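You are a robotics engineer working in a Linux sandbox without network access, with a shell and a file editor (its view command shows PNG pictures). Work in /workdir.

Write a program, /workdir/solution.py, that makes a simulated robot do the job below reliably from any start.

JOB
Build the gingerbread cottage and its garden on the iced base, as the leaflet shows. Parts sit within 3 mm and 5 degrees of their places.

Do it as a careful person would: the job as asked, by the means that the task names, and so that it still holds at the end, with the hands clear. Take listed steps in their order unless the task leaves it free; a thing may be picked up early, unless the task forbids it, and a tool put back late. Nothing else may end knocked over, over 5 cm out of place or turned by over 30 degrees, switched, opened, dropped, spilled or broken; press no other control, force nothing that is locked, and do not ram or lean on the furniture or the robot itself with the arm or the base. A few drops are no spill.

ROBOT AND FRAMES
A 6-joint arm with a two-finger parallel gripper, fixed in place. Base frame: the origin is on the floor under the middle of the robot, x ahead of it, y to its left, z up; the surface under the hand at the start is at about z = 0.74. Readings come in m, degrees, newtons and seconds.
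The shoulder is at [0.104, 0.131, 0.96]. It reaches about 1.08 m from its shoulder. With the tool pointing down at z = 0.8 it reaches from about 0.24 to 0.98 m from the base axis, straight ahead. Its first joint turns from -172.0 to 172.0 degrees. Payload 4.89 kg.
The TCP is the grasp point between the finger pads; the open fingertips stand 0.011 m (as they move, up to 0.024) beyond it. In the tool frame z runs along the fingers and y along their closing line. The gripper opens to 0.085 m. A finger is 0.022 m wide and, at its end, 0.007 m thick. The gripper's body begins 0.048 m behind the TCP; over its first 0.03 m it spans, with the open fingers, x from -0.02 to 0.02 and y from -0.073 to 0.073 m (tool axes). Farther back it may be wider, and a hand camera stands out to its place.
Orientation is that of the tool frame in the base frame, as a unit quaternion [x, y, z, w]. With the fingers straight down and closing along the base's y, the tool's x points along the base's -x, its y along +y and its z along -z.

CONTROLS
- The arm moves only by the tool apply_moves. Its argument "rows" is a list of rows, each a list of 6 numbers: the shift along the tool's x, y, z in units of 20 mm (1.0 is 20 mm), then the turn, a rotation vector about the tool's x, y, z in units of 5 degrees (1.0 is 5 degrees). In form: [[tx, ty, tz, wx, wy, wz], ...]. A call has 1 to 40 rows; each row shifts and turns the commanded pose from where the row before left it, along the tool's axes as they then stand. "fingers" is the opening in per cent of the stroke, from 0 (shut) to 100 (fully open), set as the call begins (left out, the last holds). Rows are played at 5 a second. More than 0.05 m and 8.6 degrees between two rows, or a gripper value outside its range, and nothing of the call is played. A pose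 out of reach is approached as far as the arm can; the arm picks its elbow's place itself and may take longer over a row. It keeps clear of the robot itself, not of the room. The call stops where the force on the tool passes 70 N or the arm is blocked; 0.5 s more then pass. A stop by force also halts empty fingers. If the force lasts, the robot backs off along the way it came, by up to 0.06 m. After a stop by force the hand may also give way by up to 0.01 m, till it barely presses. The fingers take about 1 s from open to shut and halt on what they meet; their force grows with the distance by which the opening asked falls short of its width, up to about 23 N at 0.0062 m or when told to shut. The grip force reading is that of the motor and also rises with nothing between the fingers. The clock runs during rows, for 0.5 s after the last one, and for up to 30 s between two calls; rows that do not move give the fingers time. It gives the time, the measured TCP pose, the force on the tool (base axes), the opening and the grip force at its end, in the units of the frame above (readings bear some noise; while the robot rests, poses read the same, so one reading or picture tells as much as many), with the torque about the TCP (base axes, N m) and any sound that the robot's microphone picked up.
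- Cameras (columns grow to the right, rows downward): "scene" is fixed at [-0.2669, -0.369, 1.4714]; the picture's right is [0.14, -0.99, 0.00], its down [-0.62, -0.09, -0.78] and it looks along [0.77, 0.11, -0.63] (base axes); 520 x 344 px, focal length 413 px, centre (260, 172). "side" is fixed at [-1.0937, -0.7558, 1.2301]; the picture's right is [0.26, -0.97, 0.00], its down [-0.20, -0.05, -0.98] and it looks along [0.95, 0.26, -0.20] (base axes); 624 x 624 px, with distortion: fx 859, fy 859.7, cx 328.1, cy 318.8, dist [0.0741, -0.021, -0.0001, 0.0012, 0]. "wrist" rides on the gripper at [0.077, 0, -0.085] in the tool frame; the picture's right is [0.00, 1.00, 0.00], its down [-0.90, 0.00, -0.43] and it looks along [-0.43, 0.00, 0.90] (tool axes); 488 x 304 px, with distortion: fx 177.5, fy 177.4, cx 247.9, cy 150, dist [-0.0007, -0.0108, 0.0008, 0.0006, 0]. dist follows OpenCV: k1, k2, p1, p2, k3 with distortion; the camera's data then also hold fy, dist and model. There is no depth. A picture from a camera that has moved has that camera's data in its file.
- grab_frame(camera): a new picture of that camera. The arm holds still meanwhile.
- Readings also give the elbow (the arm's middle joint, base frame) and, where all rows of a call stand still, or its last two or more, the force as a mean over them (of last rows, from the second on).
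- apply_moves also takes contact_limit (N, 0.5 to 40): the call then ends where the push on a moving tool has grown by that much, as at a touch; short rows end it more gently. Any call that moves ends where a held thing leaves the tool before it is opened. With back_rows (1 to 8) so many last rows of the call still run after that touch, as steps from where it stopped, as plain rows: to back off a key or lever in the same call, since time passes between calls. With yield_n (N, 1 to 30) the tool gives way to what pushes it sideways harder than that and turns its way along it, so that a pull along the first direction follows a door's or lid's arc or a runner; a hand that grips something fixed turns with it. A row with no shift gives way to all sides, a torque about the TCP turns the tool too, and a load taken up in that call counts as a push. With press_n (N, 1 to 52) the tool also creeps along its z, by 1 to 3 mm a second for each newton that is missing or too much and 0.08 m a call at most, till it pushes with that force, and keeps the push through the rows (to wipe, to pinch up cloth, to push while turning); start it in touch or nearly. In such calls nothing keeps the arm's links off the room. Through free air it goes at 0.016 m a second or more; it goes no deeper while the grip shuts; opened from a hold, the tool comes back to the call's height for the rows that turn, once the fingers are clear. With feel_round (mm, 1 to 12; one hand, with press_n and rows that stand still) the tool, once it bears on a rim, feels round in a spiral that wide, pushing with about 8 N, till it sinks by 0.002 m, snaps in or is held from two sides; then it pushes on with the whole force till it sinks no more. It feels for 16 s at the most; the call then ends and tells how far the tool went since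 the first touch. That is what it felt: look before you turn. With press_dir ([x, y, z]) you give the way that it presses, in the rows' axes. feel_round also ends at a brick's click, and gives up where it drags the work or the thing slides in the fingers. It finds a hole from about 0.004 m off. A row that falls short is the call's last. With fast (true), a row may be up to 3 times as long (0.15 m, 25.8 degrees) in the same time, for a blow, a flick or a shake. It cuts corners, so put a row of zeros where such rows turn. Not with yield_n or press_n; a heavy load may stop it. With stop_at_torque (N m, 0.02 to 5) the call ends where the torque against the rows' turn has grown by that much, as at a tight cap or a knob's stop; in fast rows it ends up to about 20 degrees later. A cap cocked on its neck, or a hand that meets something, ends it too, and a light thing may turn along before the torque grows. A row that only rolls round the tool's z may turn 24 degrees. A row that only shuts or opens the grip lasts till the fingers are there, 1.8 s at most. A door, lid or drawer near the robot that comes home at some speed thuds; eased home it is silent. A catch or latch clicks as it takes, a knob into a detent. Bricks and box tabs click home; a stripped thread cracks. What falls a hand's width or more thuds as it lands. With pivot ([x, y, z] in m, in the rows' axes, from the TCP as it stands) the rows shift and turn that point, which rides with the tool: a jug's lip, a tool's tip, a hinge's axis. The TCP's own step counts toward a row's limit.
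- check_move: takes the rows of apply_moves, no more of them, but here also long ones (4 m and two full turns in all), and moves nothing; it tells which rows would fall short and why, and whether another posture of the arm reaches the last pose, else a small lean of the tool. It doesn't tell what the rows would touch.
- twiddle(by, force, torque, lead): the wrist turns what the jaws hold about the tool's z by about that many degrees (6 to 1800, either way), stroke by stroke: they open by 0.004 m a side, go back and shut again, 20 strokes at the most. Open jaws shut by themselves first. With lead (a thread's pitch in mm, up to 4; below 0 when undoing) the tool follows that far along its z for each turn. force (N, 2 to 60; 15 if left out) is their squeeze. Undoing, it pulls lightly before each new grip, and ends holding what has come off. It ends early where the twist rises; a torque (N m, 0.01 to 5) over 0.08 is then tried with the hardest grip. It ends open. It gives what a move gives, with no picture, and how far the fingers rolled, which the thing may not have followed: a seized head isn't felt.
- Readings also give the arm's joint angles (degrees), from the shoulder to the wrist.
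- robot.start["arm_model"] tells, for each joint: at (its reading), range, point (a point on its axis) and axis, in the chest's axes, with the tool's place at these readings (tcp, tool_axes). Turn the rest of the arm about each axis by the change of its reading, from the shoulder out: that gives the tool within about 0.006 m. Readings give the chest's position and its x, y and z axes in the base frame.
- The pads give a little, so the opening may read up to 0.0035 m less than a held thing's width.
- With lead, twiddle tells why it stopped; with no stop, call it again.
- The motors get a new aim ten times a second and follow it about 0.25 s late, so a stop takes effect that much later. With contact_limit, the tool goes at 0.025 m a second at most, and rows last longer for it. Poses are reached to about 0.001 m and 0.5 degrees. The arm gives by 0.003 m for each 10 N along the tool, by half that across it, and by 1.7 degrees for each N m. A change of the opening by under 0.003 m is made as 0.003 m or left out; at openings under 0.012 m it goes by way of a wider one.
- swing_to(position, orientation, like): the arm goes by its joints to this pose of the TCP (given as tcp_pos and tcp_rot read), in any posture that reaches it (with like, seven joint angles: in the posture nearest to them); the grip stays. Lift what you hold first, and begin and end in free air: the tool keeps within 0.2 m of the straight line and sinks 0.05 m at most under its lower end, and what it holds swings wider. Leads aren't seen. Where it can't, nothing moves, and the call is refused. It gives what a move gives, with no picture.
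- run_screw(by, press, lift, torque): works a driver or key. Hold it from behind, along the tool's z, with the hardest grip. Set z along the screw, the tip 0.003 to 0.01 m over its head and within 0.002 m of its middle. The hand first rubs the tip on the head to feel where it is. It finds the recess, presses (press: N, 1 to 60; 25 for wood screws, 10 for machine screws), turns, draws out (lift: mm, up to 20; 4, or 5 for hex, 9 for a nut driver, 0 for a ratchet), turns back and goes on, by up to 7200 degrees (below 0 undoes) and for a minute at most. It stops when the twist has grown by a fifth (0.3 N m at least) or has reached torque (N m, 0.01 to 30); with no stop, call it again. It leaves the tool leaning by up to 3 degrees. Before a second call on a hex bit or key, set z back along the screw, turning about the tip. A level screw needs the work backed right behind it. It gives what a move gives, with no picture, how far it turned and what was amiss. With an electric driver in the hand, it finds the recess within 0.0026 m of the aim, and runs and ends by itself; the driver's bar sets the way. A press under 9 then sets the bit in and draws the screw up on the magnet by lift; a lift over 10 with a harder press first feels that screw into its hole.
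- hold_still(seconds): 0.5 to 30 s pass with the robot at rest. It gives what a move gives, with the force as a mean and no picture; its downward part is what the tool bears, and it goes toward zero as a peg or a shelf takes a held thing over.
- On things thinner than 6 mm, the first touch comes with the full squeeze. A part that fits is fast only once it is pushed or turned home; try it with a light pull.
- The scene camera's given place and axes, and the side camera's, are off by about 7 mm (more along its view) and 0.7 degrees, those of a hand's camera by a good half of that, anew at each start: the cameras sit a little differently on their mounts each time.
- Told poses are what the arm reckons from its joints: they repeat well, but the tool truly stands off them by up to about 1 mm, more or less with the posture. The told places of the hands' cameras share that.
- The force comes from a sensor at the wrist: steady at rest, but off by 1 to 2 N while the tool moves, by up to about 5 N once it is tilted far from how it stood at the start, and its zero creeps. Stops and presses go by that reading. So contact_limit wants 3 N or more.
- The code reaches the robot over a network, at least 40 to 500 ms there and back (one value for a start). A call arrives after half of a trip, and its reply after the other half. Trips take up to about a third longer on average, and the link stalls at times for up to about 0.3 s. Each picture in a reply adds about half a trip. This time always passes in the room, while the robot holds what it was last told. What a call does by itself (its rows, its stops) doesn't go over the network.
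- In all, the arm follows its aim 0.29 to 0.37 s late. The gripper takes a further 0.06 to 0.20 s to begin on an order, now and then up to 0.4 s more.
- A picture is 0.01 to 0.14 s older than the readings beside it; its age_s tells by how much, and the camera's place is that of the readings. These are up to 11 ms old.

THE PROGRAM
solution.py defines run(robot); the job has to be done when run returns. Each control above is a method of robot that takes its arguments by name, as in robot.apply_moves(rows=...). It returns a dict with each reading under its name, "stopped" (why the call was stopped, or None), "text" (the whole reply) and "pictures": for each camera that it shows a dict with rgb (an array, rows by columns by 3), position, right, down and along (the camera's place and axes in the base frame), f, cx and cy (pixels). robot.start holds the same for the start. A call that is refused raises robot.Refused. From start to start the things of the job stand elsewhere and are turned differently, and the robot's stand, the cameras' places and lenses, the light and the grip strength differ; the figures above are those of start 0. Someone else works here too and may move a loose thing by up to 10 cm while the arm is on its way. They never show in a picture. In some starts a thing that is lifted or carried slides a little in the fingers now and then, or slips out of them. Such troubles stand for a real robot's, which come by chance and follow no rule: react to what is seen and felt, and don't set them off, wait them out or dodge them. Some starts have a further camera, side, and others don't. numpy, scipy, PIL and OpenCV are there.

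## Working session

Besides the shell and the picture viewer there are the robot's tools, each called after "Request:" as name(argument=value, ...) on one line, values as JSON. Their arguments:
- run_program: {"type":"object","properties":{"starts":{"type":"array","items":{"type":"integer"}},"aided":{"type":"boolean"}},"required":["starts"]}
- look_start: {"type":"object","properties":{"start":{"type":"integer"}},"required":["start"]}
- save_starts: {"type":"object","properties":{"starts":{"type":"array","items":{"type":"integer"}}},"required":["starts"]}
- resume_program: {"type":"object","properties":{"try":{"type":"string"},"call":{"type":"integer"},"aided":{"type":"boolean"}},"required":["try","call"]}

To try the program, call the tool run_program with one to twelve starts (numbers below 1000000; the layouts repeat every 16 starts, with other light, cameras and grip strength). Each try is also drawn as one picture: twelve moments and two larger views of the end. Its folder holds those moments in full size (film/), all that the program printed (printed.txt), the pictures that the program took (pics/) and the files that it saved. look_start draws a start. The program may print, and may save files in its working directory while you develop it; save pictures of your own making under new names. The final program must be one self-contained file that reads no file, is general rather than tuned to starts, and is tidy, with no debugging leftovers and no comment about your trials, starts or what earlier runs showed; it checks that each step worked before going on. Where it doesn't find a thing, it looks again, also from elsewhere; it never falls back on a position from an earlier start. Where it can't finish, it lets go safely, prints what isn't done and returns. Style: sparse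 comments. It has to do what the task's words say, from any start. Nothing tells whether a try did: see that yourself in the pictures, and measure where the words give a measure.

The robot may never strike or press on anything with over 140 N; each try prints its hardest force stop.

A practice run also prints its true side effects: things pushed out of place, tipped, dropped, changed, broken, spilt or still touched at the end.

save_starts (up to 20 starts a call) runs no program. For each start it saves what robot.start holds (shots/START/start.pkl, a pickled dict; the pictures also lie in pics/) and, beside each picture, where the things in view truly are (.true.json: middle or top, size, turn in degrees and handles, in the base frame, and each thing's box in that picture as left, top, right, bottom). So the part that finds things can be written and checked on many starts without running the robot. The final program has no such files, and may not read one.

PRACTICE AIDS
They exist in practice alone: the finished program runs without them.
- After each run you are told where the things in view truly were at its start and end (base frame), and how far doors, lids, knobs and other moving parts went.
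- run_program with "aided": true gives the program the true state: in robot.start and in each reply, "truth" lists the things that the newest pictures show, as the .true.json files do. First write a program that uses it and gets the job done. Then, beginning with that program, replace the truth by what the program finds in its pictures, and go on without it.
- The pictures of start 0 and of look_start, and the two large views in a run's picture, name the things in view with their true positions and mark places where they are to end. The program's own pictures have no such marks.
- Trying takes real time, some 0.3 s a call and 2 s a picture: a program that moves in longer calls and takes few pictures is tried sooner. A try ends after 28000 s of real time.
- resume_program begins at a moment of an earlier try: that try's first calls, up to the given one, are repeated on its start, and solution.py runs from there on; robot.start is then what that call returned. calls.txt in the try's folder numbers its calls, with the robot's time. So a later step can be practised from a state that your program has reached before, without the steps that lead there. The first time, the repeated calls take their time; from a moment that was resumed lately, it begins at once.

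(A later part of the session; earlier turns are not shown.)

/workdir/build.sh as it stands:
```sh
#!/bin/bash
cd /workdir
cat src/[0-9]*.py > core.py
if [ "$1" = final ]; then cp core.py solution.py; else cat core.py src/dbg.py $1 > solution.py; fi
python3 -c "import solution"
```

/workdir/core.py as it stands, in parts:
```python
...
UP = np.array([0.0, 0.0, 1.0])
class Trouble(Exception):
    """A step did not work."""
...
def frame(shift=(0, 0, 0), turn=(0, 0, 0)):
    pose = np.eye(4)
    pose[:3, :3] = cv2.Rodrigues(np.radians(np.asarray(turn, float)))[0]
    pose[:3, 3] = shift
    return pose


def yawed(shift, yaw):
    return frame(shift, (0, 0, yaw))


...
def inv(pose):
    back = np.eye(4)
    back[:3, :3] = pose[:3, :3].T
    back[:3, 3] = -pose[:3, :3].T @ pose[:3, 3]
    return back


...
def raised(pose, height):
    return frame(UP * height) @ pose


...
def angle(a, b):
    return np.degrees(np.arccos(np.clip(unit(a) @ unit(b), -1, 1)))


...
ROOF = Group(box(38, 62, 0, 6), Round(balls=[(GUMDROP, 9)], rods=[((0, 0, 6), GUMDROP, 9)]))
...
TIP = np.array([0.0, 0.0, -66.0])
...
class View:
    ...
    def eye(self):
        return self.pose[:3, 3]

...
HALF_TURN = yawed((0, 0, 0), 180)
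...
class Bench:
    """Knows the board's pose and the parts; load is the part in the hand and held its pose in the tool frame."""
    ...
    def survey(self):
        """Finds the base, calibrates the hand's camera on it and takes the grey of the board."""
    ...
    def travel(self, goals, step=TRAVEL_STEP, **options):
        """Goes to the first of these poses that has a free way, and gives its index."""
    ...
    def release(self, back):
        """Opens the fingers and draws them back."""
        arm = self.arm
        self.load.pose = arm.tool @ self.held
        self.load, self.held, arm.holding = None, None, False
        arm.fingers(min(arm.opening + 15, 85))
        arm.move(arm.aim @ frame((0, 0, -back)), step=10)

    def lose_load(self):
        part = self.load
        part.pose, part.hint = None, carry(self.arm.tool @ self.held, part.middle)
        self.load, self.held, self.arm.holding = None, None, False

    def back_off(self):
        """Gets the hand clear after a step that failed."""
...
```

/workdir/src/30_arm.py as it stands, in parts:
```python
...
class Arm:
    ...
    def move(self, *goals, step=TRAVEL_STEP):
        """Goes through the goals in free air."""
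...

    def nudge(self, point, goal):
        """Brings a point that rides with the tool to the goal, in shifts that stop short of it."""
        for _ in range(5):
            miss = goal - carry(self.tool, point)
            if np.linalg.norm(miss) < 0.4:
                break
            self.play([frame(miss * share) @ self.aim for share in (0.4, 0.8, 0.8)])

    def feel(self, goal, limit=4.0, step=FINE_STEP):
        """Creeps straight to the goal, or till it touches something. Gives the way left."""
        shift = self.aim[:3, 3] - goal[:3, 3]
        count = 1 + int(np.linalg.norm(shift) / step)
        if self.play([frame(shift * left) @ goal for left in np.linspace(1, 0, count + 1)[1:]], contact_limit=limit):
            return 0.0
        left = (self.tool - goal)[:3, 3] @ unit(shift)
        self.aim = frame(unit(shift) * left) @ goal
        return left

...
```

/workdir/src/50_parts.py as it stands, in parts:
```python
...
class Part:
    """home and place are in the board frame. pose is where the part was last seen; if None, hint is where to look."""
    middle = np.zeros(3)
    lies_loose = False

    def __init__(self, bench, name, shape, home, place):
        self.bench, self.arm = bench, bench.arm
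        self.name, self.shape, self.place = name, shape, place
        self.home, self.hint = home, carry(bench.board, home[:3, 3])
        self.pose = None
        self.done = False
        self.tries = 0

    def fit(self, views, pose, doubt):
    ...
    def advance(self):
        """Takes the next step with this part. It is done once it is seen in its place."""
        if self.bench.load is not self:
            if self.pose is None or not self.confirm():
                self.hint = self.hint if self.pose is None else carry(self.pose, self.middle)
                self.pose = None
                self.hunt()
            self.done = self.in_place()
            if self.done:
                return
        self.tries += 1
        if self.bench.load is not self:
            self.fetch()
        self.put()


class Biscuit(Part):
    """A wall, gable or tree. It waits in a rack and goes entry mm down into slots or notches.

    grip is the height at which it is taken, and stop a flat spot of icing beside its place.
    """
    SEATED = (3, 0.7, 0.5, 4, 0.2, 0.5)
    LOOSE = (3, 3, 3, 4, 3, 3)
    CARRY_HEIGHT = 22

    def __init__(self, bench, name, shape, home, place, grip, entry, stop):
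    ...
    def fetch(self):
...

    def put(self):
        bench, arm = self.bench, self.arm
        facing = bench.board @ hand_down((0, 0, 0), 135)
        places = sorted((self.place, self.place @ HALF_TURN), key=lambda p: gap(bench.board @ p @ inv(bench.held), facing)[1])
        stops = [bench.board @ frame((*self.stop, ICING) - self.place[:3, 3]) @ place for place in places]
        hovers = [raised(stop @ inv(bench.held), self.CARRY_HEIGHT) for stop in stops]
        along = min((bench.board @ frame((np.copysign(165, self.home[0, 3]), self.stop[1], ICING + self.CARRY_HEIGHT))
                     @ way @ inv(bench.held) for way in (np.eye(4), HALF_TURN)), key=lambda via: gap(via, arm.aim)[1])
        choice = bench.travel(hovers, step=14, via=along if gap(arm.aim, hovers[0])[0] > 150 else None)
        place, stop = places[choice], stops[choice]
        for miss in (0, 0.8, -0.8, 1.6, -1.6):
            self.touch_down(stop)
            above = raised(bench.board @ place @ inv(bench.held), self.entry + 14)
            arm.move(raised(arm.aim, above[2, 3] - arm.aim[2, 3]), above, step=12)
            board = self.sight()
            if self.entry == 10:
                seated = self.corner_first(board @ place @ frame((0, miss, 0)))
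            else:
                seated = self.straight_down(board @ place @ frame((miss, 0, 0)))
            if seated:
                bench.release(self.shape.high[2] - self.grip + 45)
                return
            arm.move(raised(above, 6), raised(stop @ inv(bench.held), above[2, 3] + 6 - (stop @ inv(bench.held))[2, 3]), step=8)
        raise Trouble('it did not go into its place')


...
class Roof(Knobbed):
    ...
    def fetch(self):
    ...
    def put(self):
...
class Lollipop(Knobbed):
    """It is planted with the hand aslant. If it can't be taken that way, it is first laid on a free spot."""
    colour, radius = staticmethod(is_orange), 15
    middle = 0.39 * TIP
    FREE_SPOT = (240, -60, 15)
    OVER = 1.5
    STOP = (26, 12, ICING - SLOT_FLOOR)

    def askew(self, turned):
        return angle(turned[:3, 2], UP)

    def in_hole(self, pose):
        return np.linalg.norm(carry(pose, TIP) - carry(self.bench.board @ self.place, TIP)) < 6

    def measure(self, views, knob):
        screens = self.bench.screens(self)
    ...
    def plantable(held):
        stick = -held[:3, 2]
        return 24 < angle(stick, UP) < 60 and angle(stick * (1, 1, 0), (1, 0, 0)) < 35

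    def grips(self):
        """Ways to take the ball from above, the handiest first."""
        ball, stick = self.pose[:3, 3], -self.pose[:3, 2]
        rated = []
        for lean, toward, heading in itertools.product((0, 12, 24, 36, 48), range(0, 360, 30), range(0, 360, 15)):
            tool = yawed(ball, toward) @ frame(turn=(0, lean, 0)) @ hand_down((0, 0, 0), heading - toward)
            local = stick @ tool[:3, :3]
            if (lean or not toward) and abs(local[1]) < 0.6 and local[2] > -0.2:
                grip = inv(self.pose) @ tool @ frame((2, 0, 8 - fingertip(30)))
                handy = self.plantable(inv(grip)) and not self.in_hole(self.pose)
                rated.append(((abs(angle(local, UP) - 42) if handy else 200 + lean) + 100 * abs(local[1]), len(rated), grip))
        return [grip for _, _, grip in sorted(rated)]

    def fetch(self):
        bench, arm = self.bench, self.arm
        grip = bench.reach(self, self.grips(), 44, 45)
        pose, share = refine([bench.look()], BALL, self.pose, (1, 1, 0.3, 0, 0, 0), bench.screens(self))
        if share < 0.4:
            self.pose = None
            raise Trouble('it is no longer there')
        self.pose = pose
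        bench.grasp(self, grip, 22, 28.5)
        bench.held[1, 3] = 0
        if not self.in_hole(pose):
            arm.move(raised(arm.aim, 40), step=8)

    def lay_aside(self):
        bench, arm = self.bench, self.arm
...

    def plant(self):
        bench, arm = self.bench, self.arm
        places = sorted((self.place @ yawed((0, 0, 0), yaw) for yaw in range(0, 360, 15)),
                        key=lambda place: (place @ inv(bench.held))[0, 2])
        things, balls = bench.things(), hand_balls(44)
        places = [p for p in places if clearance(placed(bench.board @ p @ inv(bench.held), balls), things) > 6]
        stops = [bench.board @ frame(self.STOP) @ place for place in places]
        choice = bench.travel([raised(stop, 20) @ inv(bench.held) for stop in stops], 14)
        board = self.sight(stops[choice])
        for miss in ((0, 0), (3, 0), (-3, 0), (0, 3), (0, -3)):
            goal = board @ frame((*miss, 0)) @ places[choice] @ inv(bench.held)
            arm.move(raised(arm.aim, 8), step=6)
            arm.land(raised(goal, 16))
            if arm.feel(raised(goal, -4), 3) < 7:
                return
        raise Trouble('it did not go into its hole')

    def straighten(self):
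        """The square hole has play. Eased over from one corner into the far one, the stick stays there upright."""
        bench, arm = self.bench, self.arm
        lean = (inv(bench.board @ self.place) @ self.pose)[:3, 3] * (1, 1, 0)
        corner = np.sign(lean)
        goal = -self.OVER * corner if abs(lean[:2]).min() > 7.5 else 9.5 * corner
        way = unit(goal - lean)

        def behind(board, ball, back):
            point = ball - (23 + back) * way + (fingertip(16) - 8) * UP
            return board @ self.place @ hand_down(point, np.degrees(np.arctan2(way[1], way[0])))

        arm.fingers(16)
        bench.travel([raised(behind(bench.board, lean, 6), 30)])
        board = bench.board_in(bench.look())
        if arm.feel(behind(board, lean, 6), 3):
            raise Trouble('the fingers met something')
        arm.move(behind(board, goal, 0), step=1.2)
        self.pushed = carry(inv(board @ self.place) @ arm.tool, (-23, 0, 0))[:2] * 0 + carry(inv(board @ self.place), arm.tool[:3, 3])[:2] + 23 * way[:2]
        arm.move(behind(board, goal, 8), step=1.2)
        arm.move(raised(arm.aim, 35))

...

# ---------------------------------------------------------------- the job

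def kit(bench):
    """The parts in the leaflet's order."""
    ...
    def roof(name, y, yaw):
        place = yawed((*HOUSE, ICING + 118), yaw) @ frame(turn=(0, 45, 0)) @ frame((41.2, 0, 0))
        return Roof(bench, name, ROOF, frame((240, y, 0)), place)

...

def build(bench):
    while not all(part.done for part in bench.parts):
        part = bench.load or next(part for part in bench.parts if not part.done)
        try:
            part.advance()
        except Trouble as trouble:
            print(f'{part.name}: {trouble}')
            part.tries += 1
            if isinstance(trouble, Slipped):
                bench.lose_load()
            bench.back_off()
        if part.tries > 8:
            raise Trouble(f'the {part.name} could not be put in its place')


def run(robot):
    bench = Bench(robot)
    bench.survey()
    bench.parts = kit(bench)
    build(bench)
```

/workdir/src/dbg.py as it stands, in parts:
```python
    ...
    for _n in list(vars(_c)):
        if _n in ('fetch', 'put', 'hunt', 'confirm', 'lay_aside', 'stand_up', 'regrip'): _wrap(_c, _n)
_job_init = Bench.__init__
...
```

```bash
cd /workdir && python3 - <<'EOF'
p='src/30_arm.py'; s=open(p).read()
a=s.index('    def nudge('); b=s.index('    def feel(')
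s=s[:a]+s[b:]
open(p,'w').write(s)

p='src/50_parts.py'; s=open(p).read()
s=s.replace('''    middle = np.zeros(3)
    lies_loose = False
''','''    middle = np.zeros(3)
    lies_loose = False
    patience = 8
''')
s=s.replace('''        self.tries += 1
        if self.bench.load is not self:
            self.fetch()
        self.put()
''','''        self.tries += 1
        self.work()

    def work(self):
        if self.bench.load is not self:
            self.fetch()
        self.put()

    def put_back(self):
        bench = self.bench
        goals = [bench.board @ self.home @ way @ inv(bench.held) for way in (np.eye(4), HALF_TURN)]
        goal = goals[bench.travel([raised(goal, 30) for goal in goals], 14)]
        self.arm.feel(raised(goal, -2), 3)
        bench.release(45)
''')
s=s.replace('''    middle = 0.39 * TIP
    FREE_SPOT = (240, -60, 15)
    OVER = 1.5
''','''    middle = 0.39 * TIP
    lies_loose = True
    patience = 30
    FREE_SPOT = (240, -60, 15)
''')
s=s.replace('''                handy = self.plantable(inv(grip)) and not self.in_hole(self.pose)
                rated.append(((abs(angle(local, UP) - 42) if handy else 200 + lean) + 100 * abs(local[1]), len(rated), grip))
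''','''                cost = abs(angle(local, UP) - 42) if self.plantable(inv(grip)) else 200 + lean
                rated.append((cost + 100 * abs(local[1]), len(rated), grip))
''')
s=s.replace('''        if not self.in_hole(pose):
            arm.move(raised(arm.aim, 40), step=8)

    def lay_aside(self):''','''        arm.move(raised(arm.aim, 40), step=8)

    def put_back(self):''')
s=s.replace('''    def plant(self):
        bench, arm = self.bench, self.arm
''','''    def put(self):
        bench, arm = self.bench, self.arm
        if not self.plantable(bench.held):
            return self.put_back()
''')
s=s.replace('''            if arm.feel(raised(goal, -4), 3) < 7:
                return
''','''            if arm.feel(raised(goal, -4), 3) < 7:
                return bench.release(45)
''')
s=s.replace("-self.OVER * corner","-0.6 * corner")
a=s.index('        self.pushed ='); b=s.index('        arm.move(behind(board, goal, 8)')
s=s[:a]+s[b:]
a=s.index('    def put(self):\n        bench, arm = self.bench, self.arm\n        if not self.in_hole'); b=s.index('# ---------------------------------------------------------------- the job')
s=s[:a]+'''    def work(self):
        if self.bench.load is not self and self.in_hole(self.pose):
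            self.straighten()
        else:
            super().work()


'''+s[b:]
s=s.replace("return Roof(bench, name, ROOF, frame((240, y, 0)), place)","return Roof(bench, name, ROOF, yawed((240, y, 0), 90), place)")
a=s.index('def build(bench):')
s=s[:a]+'''def build(bench):
    """Works on the first part that isn't done. What only lies in its place is seen to again after any trouble."""
    while not all(part.done for part in bench.parts):
        part = bench.load or next(part for part in bench.parts if not part.done)
        if part.tries > part.patience:
            raise Trouble(f'the {part.name} could not be put in its place')
        try:
            part.advance()
        except Trouble as trouble:
            print(f'{part.name}: {trouble}')
            part.tries += 1
            if isinstance(trouble, Slipped):
                bench.lose_load()
            bench.back_off()
            for other in bench.parts:
                other.done &= not other.lies_loose


def run(robot):
    bench = Bench(robot)
    try:
        bench.survey()
        bench.parts = kit(bench)
        build(bench)
        robot.hold_still(seconds=8)
        for part in bench.parts:
            part.done = not part.lies_loose
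        build(bench)
        print('The cottage and its garden are built.')
    except (Trouble, robot.Refused) as trouble:
        print(f'Stopped: {trouble}. Not done:', ', '.join(p.name for p in bench.parts if not p.done) or 'all parts')
    try:
        if bench.load:
            bench.load.put_back()
        bench.arm.move(raised(bench.arm.aim, 60))
    except (Trouble, robot.Refused) as trouble:
        print(f'The hand could not be taken away: {trouble}.')
'''
open(p,'w').write(s)
p='src/dbg.py'; s=open(p).read()
s=s.replace("'lay_aside', 'stand_up'","'put_back', 'straighten', 'stand_up'")
open(p,'w').write(s)
EOF
./build.sh
```

```text
(no output)
```

Request:
run_program(starts=[0,2,4,5,6,1], aided=true)

```text
start 0: the program ran to its end; ended at 269 s after 141 calls; force stops 0; side effects: none; picture: runs/029_start0/film.png
truly, at the start (base frame, m): gingerbread wall middle [0.668, -0.032, 0.783], turned -135.0 degrees; gingerbread wall middle [0.718, -0.081, 0.783], turned -135.0 degrees; door gable middle [0.767, -0.131, 0.809], turned -135.0 degrees; window gable middle [0.817, -0.18, 0.809], turned -135.0 degrees; gingerbread roof middle [0.293, -0.421, 0.763], turned -45.0 degrees; gingerbread roof middle [0.364, -0.491, 0.763], turned -45.0 degrees; striped candy stick middle [0.247, -0.537, 0.77], turned -135.0 degrees; notched tree biscuit middle [0.442, -0.548, 0.791], turned -135.0 degrees; pointed tree biscuit middle [0.371, -0.619, 0.802], turned -135.0 degrees; orange lollipop middle [0.761, -0.284, 0.754], turned 11.0 degrees; iced cottage base middle [0.527, -0.315, 0.759], turned -135.0 degrees; grey biscuit board middle [0.527, -0.315, 0.755], turned -135.0 degrees
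truly, at the end (base frame, m): gingerbread wall middle [0.58, -0.269, 0.791], turned 135.0 degrees; gingerbread wall middle [0.521, -0.328, 0.791], turned 135.0 degrees; door gable middle [0.523, -0.27, 0.827], turned -135.0 degrees; window gable middle [0.579, -0.327, 0.827], turned -135.0 degrees; gingerbread roof middle [0.577, -0.272, 0.867], turned 45.0 degrees; gingerbread roof middle [0.364, -0.491, 0.763], turned -45.0 degrees; striped candy stick middle [0.247, -0.537, 0.77], turned -135.0 degrees; notched tree biscuit middle [0.442, -0.548, 0.791], turned -135.0 degrees; pointed tree biscuit middle [0.371, -0.619, 0.802], turned -135.0 degrees; orange lollipop middle [0.761, -0.284, 0.754], turned 11.0 degrees; iced cottage base middle [0.527, -0.315, 0.759], turned -135.0 degrees; grey biscuit board middle [0.527, -0.315, 0.755], turned -135.0 degrees; cottage leaflet middle [0.945, -0.389, 0.873], turned -135.0 degrees
 call 113
  T v30 true-est [-6.6 -0.3  6.1] tilt 42
  fit#29 ROOF v[30] 0.41 by [-0.1, 0.0, 0.1] [0.1, -0.3, -0.3] at [-70.6, 4.8, 123.3] [0.3, -41.0, -0.4]
  fit#30 BASE_TOP v[30] 0.94 by [0.3, -0.1, 0.3] [0.0, 0.0, -0.0] at [0.3, -0.1, 0.3] [0.0, 0.0, -0.0]
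  feel left 0.00 [-0.4  0.2 -0.6]  [0.2 1.1 2.9] w 18.1 g 9.8
left roof: it did not come to lie on the gables
  feel left 0.00 [-0.5  0.4 -0.4]  [-0.5  1.1  1.9] w 18.1 g 9.7
== put left roof t=237 cpu 14 call 119
  T v31 true-est [-12.3  -0.5  13.2] tilt 46
  fit#31 ROOF v[31] 0.46 by [-0.1, 0.0, -0.3] [0.0, -0.1, -0.3] at [-76.8, 5.0, 130.9] [0.0, -40.6, -0.5]
  fit#32 BASE_TOP v[31] 0.93 by [0.5, -0.1, 0.2] [0.0, 0.0, -0.0] at [0.5, -0.1, 0.2] [0.0, 0.0, -0.0]
  feel left 0.80 [-0.2  0.  -0.8] stop [-0.5  1.8  2.9] w 18.1 g 9.8
left roof: it did not come to lie on the gables
  feel left 0.00 [-0.7 -0.1 -0.1]  [-1.2  1.7  2.4] w 18.1 g 9.9
== put left roof t=245 cpu 14 call 124
  T v32 true-est [-11.1  -0.3  10.9] tilt 45
  fit#33 ROOF v[32] 0.55 by [0.2, 0.7, 0.8] [0.8, -0.2, -0.5] at [-76.1, 6.2, 131.1] [1.2, -45.1, -0.0]
  fit#34 BASE_TOP v[32] 0.90 by [0.7, 0.2, 0.3] [0.0, 0.0, 0.0] at [0.7, 0.2, 0.3] [0.0, 0.0, 0.0]
  feel left 0.00 [ 0.1  0.1 -1.2]  [1.4 2.2 5.2] w 18.1 g 10.2
left roof: it did not come to lie on the gables
  feel left 0.00 [-0.2  0.4 -0.1]  [-0.9  1.3  2.1] w 18.1 g 9.7
== put left roof t=252 cpu 14 call 129
  T v33 true-est [-10.   -1.   11.1] tilt 45
  fit#35 ROOF v[33] 0.48 by [0.3, 0.4, 0.4] [0.6, -0.1, -0.2] at [-81.6, 5.0, 124.3] [0.5, -41.9, -0.1]
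  fit#36 BASE_TOP v[33] 0.85 by [0.5, 0.0, 0.2] [0.0, 0.0, 0.0] at [0.5, 0.0, 0.2] [0.0, 0.0, 0.0]
  feel left 0.00 [-0.6  0.1 -1.1]  [-0.4  2.5  3.4] w 18.1 g 10.1
left roof: it did not come to lie on the gables
  feel left 0.00 [-0.4  0.5  0.1]  [-0.9  1.2  2.3] w 18.1 g 9.0
== put left roof t=259 cpu 15 call 134
  T v34 true-est [-5.7 -1.7 16.5] tilt 45
  fit#37 ROOF v[34] 0.82 by [0.1, 0.1, -0.2] [0.2, 0.4, 0.2] at [-70.7, 5.0, 136.7] [0.1, -41.9, 0.0]
  fit#38 BASE_TOP v[34] 0.98 by [0.4, -0.1, 0.1] [0.0, 0.0, -0.0] at [0.4, -0.1, 0.1] [0.0, 0.0, -0.0]
  feel left 1.74 [ 0.6 -0.1 -1.7] stop [-1.1  1.4  4.4] w 18.1 g 9.6
Stopped: the left roof could not be put in its place. Not done: left roof, right roof, candy stick, notched tree, pointed tree, lollipop














































END t=269 cpu 15 views 35 not done: ['left roof', 'right roof', 'candy stick', 'notched tree', 'pointed tree', 'lollipop']

start 2: the program ran to its end; ended at 1490 s after 630 calls; force stops 0; side effects: none; picture: runs/029_start2/film.png
truly, at the start (base frame, m): gingerbread wall middle [0.704, 0.004, 0.783], turned -135.0 degrees; gingerbread wall middle [0.753, -0.046, 0.783], turned -135.0 degrees; door gable middle [0.803, -0.095, 0.809], turned -135.0 degrees; window gable middle [0.852, -0.145, 0.809], turned -135.0 degrees; gingerbread roof middle [0.288, -0.342, 0.763], turned -34.0 degrees; gingerbread roof middle [0.4, -0.456, 0.763], turned -45.0 degrees; striped candy stick middle [0.283, -0.502, 0.77], turned -135.0 degrees; notched tree biscuit middle [0.477, -0.513, 0.791], turned -135.0 degrees; pointed tree biscuit middle [0.407, -0.583, 0.802], turned -135.0 degrees; orange lollipop middle [0.505, -0.14, 0.754], turned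 -142.0 degrees; iced cottage base middle [0.562, -0.279, 0.759], turned -135.0 degrees; grey biscuit board middle [0.562, -0.279, 0.755], turned -135.0 degrees
truly, at the end (base frame, m): gingerbread wall middle [0.617, -0.232, 0.791], turned 135.0 degrees; gingerbread wall middle [0.557, -0.292, 0.791], turned 135.0 degrees; door gable middle [0.702, -0.071, 0.765], turned -133.0 degrees; window gable middle [0.615, -0.291, 0.827], turned -135.0 degrees; gingerbread roof middle [0.288, -0.342, 0.763], turned -34.0 degrees; gingerbread roof middle [0.4, -0.456, 0.763], turned -45.0 degrees; striped candy stick middle [0.283, -0.502, 0.77], turned -135.0 degrees; notched tree biscuit middle [0.477, -0.513, 0.791], turned -135.0 degrees; pointed tree biscuit middle [0.407, -0.583, 0.802], turned -135.0 degrees; orange lollipop middle [0.505, -0.14, 0.754], turned -142.0 degrees; iced cottage base middle [0.562, -0.279, 0.759], turned -135.0 degrees; grey biscuit board middle [0.562, -0.279, 0.755], turned -135.0 degrees; cottage leaflet middle [0.979, -0.349, 0.873], turned -130.0 degrees
v[273, 274, 275] 0.37 by [-4.4, -0.4, -4.2] [1.8, 1.4, -0.3] at [-55.2, -135.9, -80.9] [-6.1, -21.9, 178.1]
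  fit#864 GABLE v[273, 274, 275] 0.19 by [0.1, -1.1, 0.2] [0.3, -0.7, 0.7] at [-64.8, -168.4, 36.5] [-163.9, 0.8, -2.6]
  fit#865 GABLE v[273, 274, 275] 0.27 by [-0.0, -0.5, -0.9] [0.6, 0.4, -1.7] at [-59.1, -137.4, -77.9] [5.3, 22.7, -177.7]
  fit#866 GABLE v[273, 274, 275] 0.22 by [0.1, -1.4, 2.9] [0.0, -0.4, -0.2] at [-64.9, -167.0, 34.1] [-164.7, -4.0, -4.1]
  fit#867 GABLE v[277, 278, 279] 0.35 by [0.5, 0.2, -0.3] [0.1, -0.8, 0.9] at [-246.4, 12.1, 2.6] [19.0, 125.7, -100.9]
  fit#868 GABLE v[277, 278, 279] 0.19 by [-0.5, -0.5, -0.6] [0.7, 0.9, 0.6] at [-237.1, -104.0, -21.2] [-75.5, -16.9, -14.1]
  fit#869 GABLE v[277, 278, 279] 0.35 by [0.2, 1.7, -0.2] [1.7, -0.6, -0.0] at [-242.1, 14.2, -5.9] [26.9, 118.4, -104.4]
  fit#870 GABLE v[277, 278, 279] 0.17 by [-0.4, 0.8, -0.4] [0.3, 0.9, 0.7] at [-237.7, -103.2, -22.6] [-78.9, -20.3, -20.9]
  fit#871 GABLE v[277, 278, 279] 0.35 by [-0.1, 1.2, -0.9] [2.2, -0.2, -0.5] at [-243.3, 14.9, -1.0] [23.7, 121.2, -107.8]
  fit#872 GABLE v[277, 278, 279] 0.17 by [-0.5, 0.7, -0.1] [0.7, 1.3, 0.3] at [-240.4, -102.7, -18.5] [-79.0, -16.9, -18.7]
  fit#873 GABLE v[277, 278, 279] 0.82 by [-0.4, 3.3, 0.1] [8.0, 0.3, -4.1] at [-248.8, 10.7, 15.2] [-3.0, 126.2, -125.9]
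  fit#874 GABLE v[277, 278, 279] 0.15 by [-1.6, -0.6, -0.2] [-0.1, 0.9, 0.3] at [-244.6, -106.7, 2.1] [-81.8, -4.2, -1.1]
  fit#875 GABLE v[277, 278, 279] 0.37 by [0.3, 0.6, 0.9] [0.9, -0.6, 1.8] at [-242.2, 12.9, -6.7] [26.4, 116.9, -106.4]
  fit#876 GABLE v[277, 278, 279] 0.18 by [0.5, 1.1, -0.8] [1.1, 0.4, 0.1] at [-237.6, -104.2, -19.2] [-81.0, -19.7, -19.3]
  fit#877 GABLE v[277, 278, 279] 0.26 by [0.4, 0.5, -1.2] [0.9, -0.6, -1.0] at [-231.2, 16.2, -39.4] [30.4, 98.2, -123.6]
  fit#878 GABLE v[277, 278, 279] 0.20 by [-1.0, -1.2, -0.8] [-0.9, 1.2, -0.8] at [-242.6, -100.9, -16.0] [-99.8, -22.4, -27.5]
== fetch door gable t=1476 cpu 282 call 625
door gable: the hand has no room to take it
  feel left 0.00 [ 0.2 -0.  -0.1]  [-0.1  0.9 -1.1] w 33.9 g 0.2
  feel left 0.00 [-0.2 -0.1 -0. ]  [ 0.   0.5 -1.1] w 33.9 g 0.1
Stopped: the door gable could not be put in its place. Not done: door gable, left roof, right roof, candy stick, notched tree, pointed tree, lollipop














































END t=1490 cpu 282 views 280 not done: ['door gable', 'left roof', 'right roof', 'candy stick', 'notched tree', 'pointed tree', 'lollipop']

start 4: the program ran to its end; ended at 351 s after 169 calls; force stops 0; side effects: none; picture: runs/029_start4/film.png
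truly, at the start (base frame, m): gingerbread wall middle [0.739, -0.032, 0.783], turned -135.0 degrees; gingerbread wall middle [0.788, -0.081, 0.783], turned -135.0 degrees; door gable middle [0.841, -0.134, 0.809], turned -135.0 degrees; window gable middle [0.887, -0.181, 0.809], turned -135.0 degrees; gingerbread roof middle [0.364, -0.421, 0.763], turned -45.0 degrees; gingerbread roof middle [0.435, -0.492, 0.763], turned -45.0 degrees; striped candy stick middle [0.318, -0.537, 0.77], turned -135.0 degrees; notched tree biscuit middle [0.513, -0.548, 0.791], turned -135.0 degrees; pointed tree biscuit middle [0.442, -0.619, 0.802], turned -135.0 degrees; orange lollipop middle [0.827, -0.078, 0.76], turned -46.0 degrees; iced cottage base middle [0.597, -0.315, 0.759], turned -135.0 degrees; grey biscuit board middle [0.597, -0.315, 0.755], turned -135.0 degrees
truly, at the end (base frame, m): gingerbread wall middle [0.651, -0.269, 0.791], turned 135.0 degrees; gingerbread wall middle [0.592, -0.329, 0.791], turned 135.0 degrees; door gable middle [0.594, -0.271, 0.827], turned -135.0 degrees; window gable middle [0.65, -0.328, 0.827], turned -135.0 degrees; gingerbread roof middle [0.649, -0.273, 0.867], turned 45.0 degrees; gingerbread roof middle [0.358, -0.415, 0.763], turned 136.0 degrees; striped candy stick middle [0.318, -0.538, 0.77], turned -135.0 degrees; notched tree biscuit middle [0.513, -0.548, 0.791], turned -135.0 degrees; pointed tree biscuit middle [0.442, -0.619, 0.802], turned -135.0 degrees; orange lollipop middle [0.827, -0.078, 0.76], turned -47.0 degrees; iced cottage base middle [0.597, -0.315, 0.759], turned -135.0 degrees; grey biscuit board middle [0.597, -0.315, 0.755], turned -135.0 degrees
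4.8
== confirm left roof t=267 cpu 14 call 131
  fit#33 ROOF v[32] 0.64 by [0.2, 0.2, 0.4] [1.9, 1.5, 0.3] at [-56.0, 6.2, 106.9] [1.6, -43.5, 0.7]
== hunt left roof t=274 cpu 14 call 133
  fit#34 ROOF v[34, 35] 0.96 by [0.6, 0.6, -0.7] [0.1, 2.6, 0.3] at [240.1, 10.0, 0.7] [2.1, 1.9, -90.0]
== fetch left roof t=286 cpu 18 call 140
  fit#35 ROOF v[36] 0.68 by [0.7, -0.2, 0.0] [0.0, -0.0, -0.1] at [239.9, 9.3, 0.7] [2.1, 1.9, -90.1]
  feel left 0.00 [0.3 0.3 0.5]  [-0.6  0.  -0.1] w 39.2 g 0.1
  grasped w 18.4 g 12.9 held [-0.2, -0.4, 32.0] [180.0, -0.3, 0.3]
== put left roof t=301 cpu 18 call 147
  T v37 true-est [-10.3  -0.2   8.6] tilt 47
  fit#36 ROOF v[37] 0.62 by [0.1, 0.2, -0.3] [0.4, -0.5, -0.6] at [-69.7, 5.9, 130.7] [0.4, -45.5, -0.2]
  fit#37 BASE_TOP v[37] 0.93 by [-0.2, -0.1, 0.0] [0.0, 0.0, -0.0] at [-0.2, -0.1, 0.0] [0.0, 0.0, -0.0]
  landed off 4.63 mm 0.36 deg
  feel left 22.91 [ -0.7  -0.3 -22.9] stop [2.  2.7 2.6] w 18.4 g 13.0
left roof: it did not come to lie on the gables
  feel left 0.00 [-0.9 -0.4  1.1]  [-0.2  1.1 -1.5] w 18.4 g 13.2
== put left roof t=317 cpu 19 call 153
  T v38 true-est [-14.9  -0.8   9. ] tilt 45
  fit#38 ROOF v[38] 0.38 by [0.4, -0.0, -0.1] [0.0, -0.1, 0.1] at [-71.3, 5.6, 133.5] [-0.0, -39.3, -0.1]
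  fit#39 BASE_TOP v[38] 0.92 by [0.4, -0.1, 0.2] [0.0, 0.0, -0.0] at [0.4, -0.1, 0.2] [0.0, 0.0, -0.0]
  landed off 4.27 mm 0.19 deg
  feel left 22.96 [  0.1  -0.6 -23. ] stop [1.3 3.5 3.8] w 18.4 g 12.7
left roof: it did not come to lie on the gables
  feel left 0.00 [-0.6 -0.4  1.5]  [ 0.4  1.  -1. ] w 18.4 g 12.6
== put left roof t=323 cpu 19 call 158
  T v39 true-est [-15.4  -0.9   9.3] tilt 45
  fit#40 ROOF v[39] 0.52 by [0.5, -0.0, -0.3] [-0.0, -0.5, -0.1] at [-69.9, 5.0, 133.1] [-0.1, -42.6, -0.1]
  fit#41 BASE_TOP v[39] 0.93 by [0.3, 0.1, 0.1] [0.0, 0.0, -0.0] at [0.3, 0.1, 0.1] [0.0, 0.0, -0.0]
  landed off 4.11 mm 0.27 deg
  feel left 22.50 [  0.5  -0.1 -22.5] stop [1.2 2.3 3.7] w 18.4 g 12.8
left roof: it did not come to lie on the gables
  feel left 0.00 [-0.2 -0.4  1.3]  [ 0.2  1.4 -1.2] w 18.4 g 12.8
Stopped: the left roof could not be put in its place. Not done: left roof, right roof, candy stick, notched tree, pointed tree, lollipop
== put_back left roof t=330 cpu 19 call 163
  feel left 0.00 [1.  0.3 0.6]  [0.  0.6 2.1] w 18.4 g 12.8














































END t=351 cpu 20 views 40 not done: ['left roof', 'right roof', 'candy stick', 'notched tree', 'pointed tree', 'lollipop']

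start 5: the program ran to its end; ended at 134 s after 65 calls; force stops 0; side effects: none; picture: runs/029_start5/film.png
truly, at the start (base frame, m): gingerbread wall middle [0.704, -0.138, 0.783], turned -135.0 degrees; gingerbread wall middle [0.753, -0.187, 0.783], turned -135.0 degrees; door gable middle [0.803, -0.237, 0.809], turned -135.0 degrees; window gable middle [0.852, -0.286, 0.809], turned -135.0 degrees; gingerbread roof middle [0.329, -0.527, 0.763], turned -45.0 degrees; gingerbread roof middle [0.4, -0.598, 0.763], turned -45.0 degrees; striped candy stick middle [0.283, -0.643, 0.77], turned -135.0 degrees; notched tree biscuit middle [0.477, -0.654, 0.791], turned -135.0 degrees; pointed tree biscuit middle [0.407, -0.725, 0.802], turned -135.0 degrees; orange lollipop middle [0.546, -0.215, 0.756], turned 75.0 degrees; iced cottage base middle [0.562, -0.421, 0.759], turned -135.0 degrees; grey biscuit board middle [0.562, -0.421, 0.755], turned -135.0 degrees
truly, at the end (base frame, m): gingerbread wall middle [0.704, -0.138, 0.783], turned -135.0 degrees; gingerbread wall middle [0.663, -0.394, 0.771], turned -177.0 degrees; door gable middle [0.803, -0.237, 0.809], turned -135.0 degrees; window gable middle [0.852, -0.286, 0.809], turned -135.0 degrees; gingerbread roof middle [0.329, -0.527, 0.763], turned -45.0 degrees; gingerbread roof middle [0.4, -0.598, 0.763], turned -45.0 degrees; striped candy stick middle [0.283, -0.643, 0.77], turned -135.0 degrees; notched tree biscuit middle [0.477, -0.654, 0.791], turned -135.0 degrees; pointed tree biscuit middle [0.407, -0.725, 0.802], turned -135.0 degrees; orange lollipop middle [0.546, -0.215, 0.756], turned 75.0 degrees; iced cottage base middle [0.562, -0.421, 0.759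], turned -135.0 degrees; grey biscuit board middle [0.562, -0.421, 0.755], turned -135.0 degrees; cottage leaflet middle [1.01, -0.473, 0.873], turned -126.0 degrees
, 27.9, 21.5] [39.9, 103.2, 102.0]
  fit#18 WALL v[13, 14, 15] 0.58 by [-0.2, -2.3, -0.0] [-5.2, -0.8, 2.9] at [-67.6, 76.7, 20.6] [84.6, -32.9, -33.3]
  fit#19 WALL v[13, 14, 15] 0.82 by [-0.2, -3.1, 0.6] [-3.9, 0.2, -2.8] at [-112.1, 27.9, 21.5] [-86.2, 33.3, -33.1]
  fit#20 WALL v[13, 14, 15] 0.58 by [-0.3, 1.7, -0.4] [4.2, 0.3, 2.7] at [-67.6, 76.7, 20.6] [-39.5, -101.6, 103.3]
== fetch right wall t=71 cpu 9 call 36
right wall: the hand has no room to take it
  feel left 0.00 [0.7 0.2 0.5]  [ 0.1 -0.9 -0.2] w 34.7 g 0.0
  feel left 0.00 [0.3 0.2 0.5]  [-0.2 -0.4 -0.6] w 34.7 g 0.0
== confirm right wall t=83 cpu 9 call 40
  fit#21 WALL v[16] 0.78 by [0.1, -0.8, -0.3] [-2.0, -0.1, -0.3] at [-112.4, 27.7, 20.9] [39.0, 101.4, 103.1]
  fit#22 WALL v[16, 17] 0.80 by [0.2, 0.1, -0.1] [-0.1, -0.1, -0.4] at [-112.3, 27.9, 21.8] [39.6, 103.3, 101.6]
== fetch right wall t=90 cpu 10 call 44
right wall: the hand has no room to take it
  feel left 0.00 [ 0.1 -0.4  1.1]  [-0.4  0.5 -0.6] w 34.7 g 0.0
  feel left 0.00 [-0.3 -0.1  1.4]  [-0.3  0.7 -0.2] w 34.7 g 0.0
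== confirm right wall t=99 cpu 10 call 48
  fit#23 WALL v[18] 0.82 by [-0.1, -1.0, -0.1] [-2.7, -0.1, 0.2] at [-112.3, 27.8, 20.8] [39.1, 101.2, 103.2]
  fit#24 WALL v[18, 19] 0.80 by [-0.1, 0.1, 0.2] [0.0, -0.0, 0.1] at [-112.1, 28.1, 21.9] [39.8, 103.3, 101.6]
== fetch right wall t=107 cpu 10 call 52
right wall: the hand has no room to take it
  feel left 0.00 [ 0.2 -0.6  1.1]  [-0.3  0.5 -0.1] w 34.7 g 0.1
  feel left 0.00 [-0.5 -0.7  1.3]  [-0.5  0.7 -0.3] w 34.7 g 0.0
== confirm right wall t=116 cpu 10 call 56
  landed off 1.85 mm 0.32 deg
  fit#25 WALL v[20] 0.81 by [0.1, -1.0, -0.3] [-1.8, -0.0, 0.1] at [-112.4, 27.9, 20.9] [39.2, 101.5, 103.0]
  fit#26 WALL v[20, 21] 0.81 by [0.1, -0.1, 0.0] [-0.1, 0.0, -0.1] at [-112.2, 28.1, 21.9] [39.7, 103.2, 101.6]
== fetch right wall t=124 cpu 11 call 60
right wall: the hand has no room to take it
  feel left 0.00 [-0.1 -0.4  1.3]  [-0.2  0.5 -0.2] w 34.7 g 0.1
  feel left 0.00 [-0.3 -0.2  1.3]  [ 0.1  0.4 -0.1] w 34.7 g 0.0
Stopped: the right wall could not be put in its place. Not done: right wall, left wall, window gable, door gable, left roof, right roof, candy stick, notched tree, pointed tree, lollipop
  landed off 1.82 mm 0.29 deg














































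END t=134 cpu 11 views 22 not done: ['right wall', 'left wall', 'window gable', 'door gable', 'left roof', 'right roof', 'candy stick', 'notched tree', 'pointed tree', 'lollipop']

start 6: the program ran to its end; ended at 1050 s after 422 calls; force stops 0; side effects: none; picture: runs/029_start6/film.png
truly, at the start (base frame, m): gingerbread wall middle [0.668, -0.103, 0.783], turned -135.0 degrees; gingerbread wall middle [0.718, -0.152, 0.783], turned -135.0 degrees; door gable middle [0.767, -0.202, 0.809], turned -135.0 degrees; window gable middle [0.817, -0.251, 0.809], turned -135.0 degrees; gingerbread roof middle [0.279, -0.473, 0.763], turned 107.0 degrees; gingerbread roof middle [0.188, -0.631, 0.763], turned -134.0 degrees; striped candy stick middle [0.247, -0.608, 0.77], turned -135.0 degrees; notched tree biscuit middle [0.442, -0.619, 0.791], turned -135.0 degrees; pointed tree biscuit middle [0.371, -0.689, 0.802], turned -135.0 degrees; orange lollipop middle [0.687, -0.418, 0.758], turned -102.0 degrees; iced cottage base middle [0.527, -0.385, 0.759], turned -135.0 degrees
truly, at the end (base frame, m): gingerbread wall middle [0.581, -0.337, 0.791], turned 135.0 degrees; gingerbread wall middle [0.522, -0.398, 0.791], turned 135.0 degrees; door gable middle [0.767, -0.202, 0.809], turned -135.0 degrees; window gable middle [0.786, -0.326, 0.76], turned -134.0 degrees; gingerbread roof middle [0.279, -0.473, 0.763], turned 107.0 degrees; gingerbread roof middle [0.188, -0.631, 0.763], turned -134.0 degrees; striped candy stick middle [0.247, -0.608, 0.77], turned -135.0 degrees; notched tree biscuit middle [0.442, -0.619, 0.791], turned -135.0 degrees; pointed tree biscuit middle [0.371, -0.689, 0.802], turned -135.0 degrees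; orange lollipop middle [0.686, -0.42, 0.758], turned -103.0 degrees; cottage leaflet middle [0.976, -0.45, 0.873], turned -124.0 degrees; iced cottage base middle [0.527, -0.385, 0.759], turned -135.0 degrees; grey biscuit board middle [0.527, -0.385, 0.755], turned -135.0 degrees
, -1.1] [1.5, 0.1, 0.5] at [-222.7, 85.7, 17.0] [0.2, -139.2, -112.1]
  fit#552 GABLE v[176, 177, 178] 0.07 by [-2.2, 0.4, -0.7] [-0.2, 1.3, 0.7] at [-226.5, 202.9, -7.5] [79.0, 1.5, 1.9]
  fit#553 GABLE v[176, 177, 178] 0.51 by [1.2, 2.8, -0.8] [1.3, -0.6, -1.1] at [-224.8, 85.3, 18.9] [-2.0, -138.5, -112.3]
  fit#554 GABLE v[176, 177, 178] 0.08 by [0.4, -0.2, -1.3] [0.2, -0.1, -0.2] at [-225.5, 202.8, -6.1] [79.6, 3.1, -2.1]
  fit#555 GABLE v[176, 177, 178] 0.30 by [-0.4, 2.2, -0.4] [1.6, 0.1, -1.4] at [-213.2, 91.4, -11.7] [-10.2, 130.7, 122.3]
  fit#556 GABLE v[176, 177, 178] 0.10 by [-0.1, -0.5, 0.0] [0.2, -0.2, 0.3] at [-221.7, 209.3, -19.3] [87.9, 0.0, 6.1]
  fit#557 GABLE v[176, 177, 178] 0.20 by [0.1, 0.5, 1.0] [1.2, -0.2, 0.3] at [-198.0, 183.7, -19.3] [-44.4, -118.3, 114.3]
  fit#558 GABLE v[176, 177, 178] 0.15 by [-1.4, 0.1, -0.7] [0.2, 0.0, -0.5] at [-253.4, 80.8, -32.7] [-84.1, 10.3, -33.6]
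== fetch window gable t=999 cpu 187 call 401
window gable: the hand has no room to take it
  feel left 0.00 [0.2 0.3 0.3]  [ 0.4  0.  -0.4] w 35.5 g 0.0
  feel left 0.00 [0.  0.2 0.7]  [ 0.4 -0.7 -1.3] w 35.5 g 0.1
== confirm window gable t=1012 cpu 187 call 405
  fit#559 GABLE v[179] 0.51 by [-0.1, 0.5, -0.7] [0.7, 0.4, 0.9] at [-224.6, 84.7, 19.5] [-2.6, -138.5, -110.9]
  fit#560 GABLE v[179, 180] 0.60 by [-1.2, 4.2, -0.8] [2.5, 0.9, -0.2] at [-223.4, 85.4, 23.1] [-0.7, -141.1, -108.1]
== fetch window gable t=1019 cpu 187 call 409
window gable: the hand has no room to take it
  feel left 0.00 [ 0.3 -0.1  0.9]  [ 1.1 -0.3 -0.9] w 35.5 g 0.1
  feel left 0.00 [-0.3 -0.3  0.7]  [ 0.9 -0.2 -0.7] w 35.5 g 0.1
== confirm window gable t=1029 cpu 187 call 413
  fit#561 GABLE v[181] 0.79 by [-1.6, 2.9, -1.0] [2.0, 0.8, 1.1] at [-222.7, 85.1, 26.2] [-1.2, -141.3, -105.7]
  fit#562 GABLE v[181, 182] 0.78 by [-0.7, 3.3, -1.1] [2.2, 0.8, 1.0] at [-222.6, 85.2, 26.6] [-1.2, -141.5, -105.5]
== fetch window gable t=1038 cpu 188 call 417
window gable: the hand has no room to take it
  feel left 0.00 [-0.5 -0.3  0.5]  [ 1.5 -0.4 -0.6] w 34.3 g 0.1
  feel left 0.00 [-0.5 -0.1  1.2]  [ 0.9 -0.8 -0.7] w 34.3 g 0.0
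Stopped: the window gable could not be put in its place. Not done: window gable, door gable, left roof, right roof, candy stick, notched tree, pointed tree, lollipop














































END t=1049 cpu 188 views 183 not done: ['window gable', 'door gable', 'left roof', 'right roof', 'candy stick', 'notched tree', 'pointed tree', 'lollipop']

start 1: the program ran to its end; ended at 407 s after 210 calls; force stops 0; side effects: none; picture: runs/029_start1/film.png
truly, at the start (base frame, m): gingerbread wall middle [0.597, -0.173, 0.783], turned -135.0 degrees; gingerbread wall middle [0.647, -0.223, 0.783], turned -135.0 degrees; door gable middle [0.696, -0.272, 0.809], turned -135.0 degrees; window gable middle [0.746, -0.322, 0.809], turned -135.0 degrees; gingerbread roof middle [0.188, -0.533, 0.763], turned -26.0 degrees; gingerbread roof middle [0.312, -0.649, 0.763], turned 127.0 degrees; striped candy stick middle [0.177, -0.679, 0.77], turned -135.0 degrees; notched tree biscuit middle [0.371, -0.69, 0.791], turned -135.0 degrees; pointed tree biscuit middle [0.3, -0.76, 0.802], turned -135.0 degrees; orange lollipop middle [0.6, -0.504, 0.76], turned -40.0 degrees; iced cottage base middle [0.456, -0.456, 0.759], turned -135.0 degrees; grey biscuit board middle [0.456, -0.456, 0.755], turned -135.0 degrees
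truly, at the end (base frame, m): gingerbread wall middle [0.51, -0.409, 0.791], turned 135.0 degrees; gingerbread wall middle [0.45, -0.468, 0.791], turned 135.0 degrees; door gable middle [0.452, -0.411, 0.827], turned -135.0 degrees; window gable middle [0.508, -0.467, 0.827], turned -135.0 degrees; gingerbread roof middle [0.507, -0.412, 0.867], turned 45.0 degrees; gingerbread roof middle [0.454, -0.465, 0.867], turned 45.0 degrees; striped candy stick middle [0.177, -0.679, 0.77], turned -135.0 degrees; notched tree biscuit middle [0.371, -0.69, 0.791], turned -135.0 degrees; pointed tree biscuit middle [0.3, -0.76, 0.802], turned -135.0 degrees; orange lollipop middle [0.6, -0.504, 0.76], turned -40.0 degrees; cottage leaflet middle [0.904, -0.417, 0.873], turned -141.0 degrees
  5.7 288.5]  [ 0.5 -0.7  0.3] w 82.9 g 0.1
== confirm left roof t=388 cpu 22 call 198
left roof: no viewpoint is free
  !! t=391.6 ['out of reach, approached as far as the arm can: row 3 (row 3: joint 3 at its end (1 is at the shoulder); short by 0.005 m and 0.0 degrees)']
  feel left 0.00 [ 18.4   7.  321. ]  [ 0.  -1.2  0. ] w 82.9 g 0.0
  !! t=393.0 ['out of reach, approached as far as the arm can: row 3 (row 3: joint 3 at its end (1 is at the shoulder); short by 0.006 m and 0.0 degrees)']
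  feel left 0.00 [ 21.1   7.7 362.9]  [ 0.8 -0.3 -0.6] w 82.9 g 0.1
== confirm left roof t=393 cpu 23 call 201
left roof: no viewpoint is free
  !! t=396.3 ['out of reach, approached as far as the arm can: row 3 (row 3: joint 3 at its end (1 is at the shoulder); short by 0.005 m and 0.0 degrees)']
  feel left 0.00 [ 23.2   8.6 395. ]  [ 0.4 -0.3 -0.2] w 82.9 g 0.1
  !! t=397.7 ['out of reach, approached as far as the arm can: row 3 (row 3: joint 3 at its end (1 is at the shoulder); short by 0.006 m and 0.0 degrees)']
  feel left 0.00 [ 26.1   9.3 436.8]  [ 0.8 -1.1 -0.2] w 82.9 g 0.1
== confirm left roof t=398 cpu 24 call 204
left roof: no viewpoint is free
  !! t=400.9 ['out of reach, approached as far as the arm can: row 3 (row 3: joint 3 at its end (1 is at the shoulder); short by 0.005 m and 0.0 degrees)']
  feel left 0.00 [ 27.7  10.4 468.7]  [ 0.7 -0.2 -0.9] w 82.9 g 0.1
  !! t=402.3 ['out of reach, approached as far as the arm can: row 3 (row 3: joint 3 at its end (1 is at the shoulder); short by 0.006 m and 0.0 degrees)']
  feel left 0.00 [ 30.4  11.4 511.1]  [-0.4 -0.5 -0.3] w 82.9 g 0.1
== confirm left roof t=402 cpu 24 call 207
left roof: no viewpoint is free
  !! t=405.7 ['out of reach, approached as far as the arm can: row 3 (row 3: joint 3 at its end (1 is at the shoulder); short by 0.006 m and 0.0 degrees)']
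  feel left 0.00 [ 33.   12.3 543.1]  [ 0.2 -0.4 -0.4] w 82.9 g 0.1
  !! t=407.1 ['out of reach, approached as far as the arm can: row 3 (row 3: joint 3 at its end (1 is at the shoulder); short by 0.006 m and 0.0 degrees)']
  feel left 0.00 [ 35.8  12.7 585.2]  [ 0.1 -0.2 -0.5] w 82.9 g 0.0
Stopped: the left roof could not be put in its place. Not done: left roof, right roof, candy stick, notched tree, pointed tree, lollipop
The hand could not be taken away: a pose is out of reach.














































END t=407 cpu 25 views 57 not done: ['left roof', 'right roof', 'candy stick', 'notched tree', 'pointed tree', 'lollipop']
```

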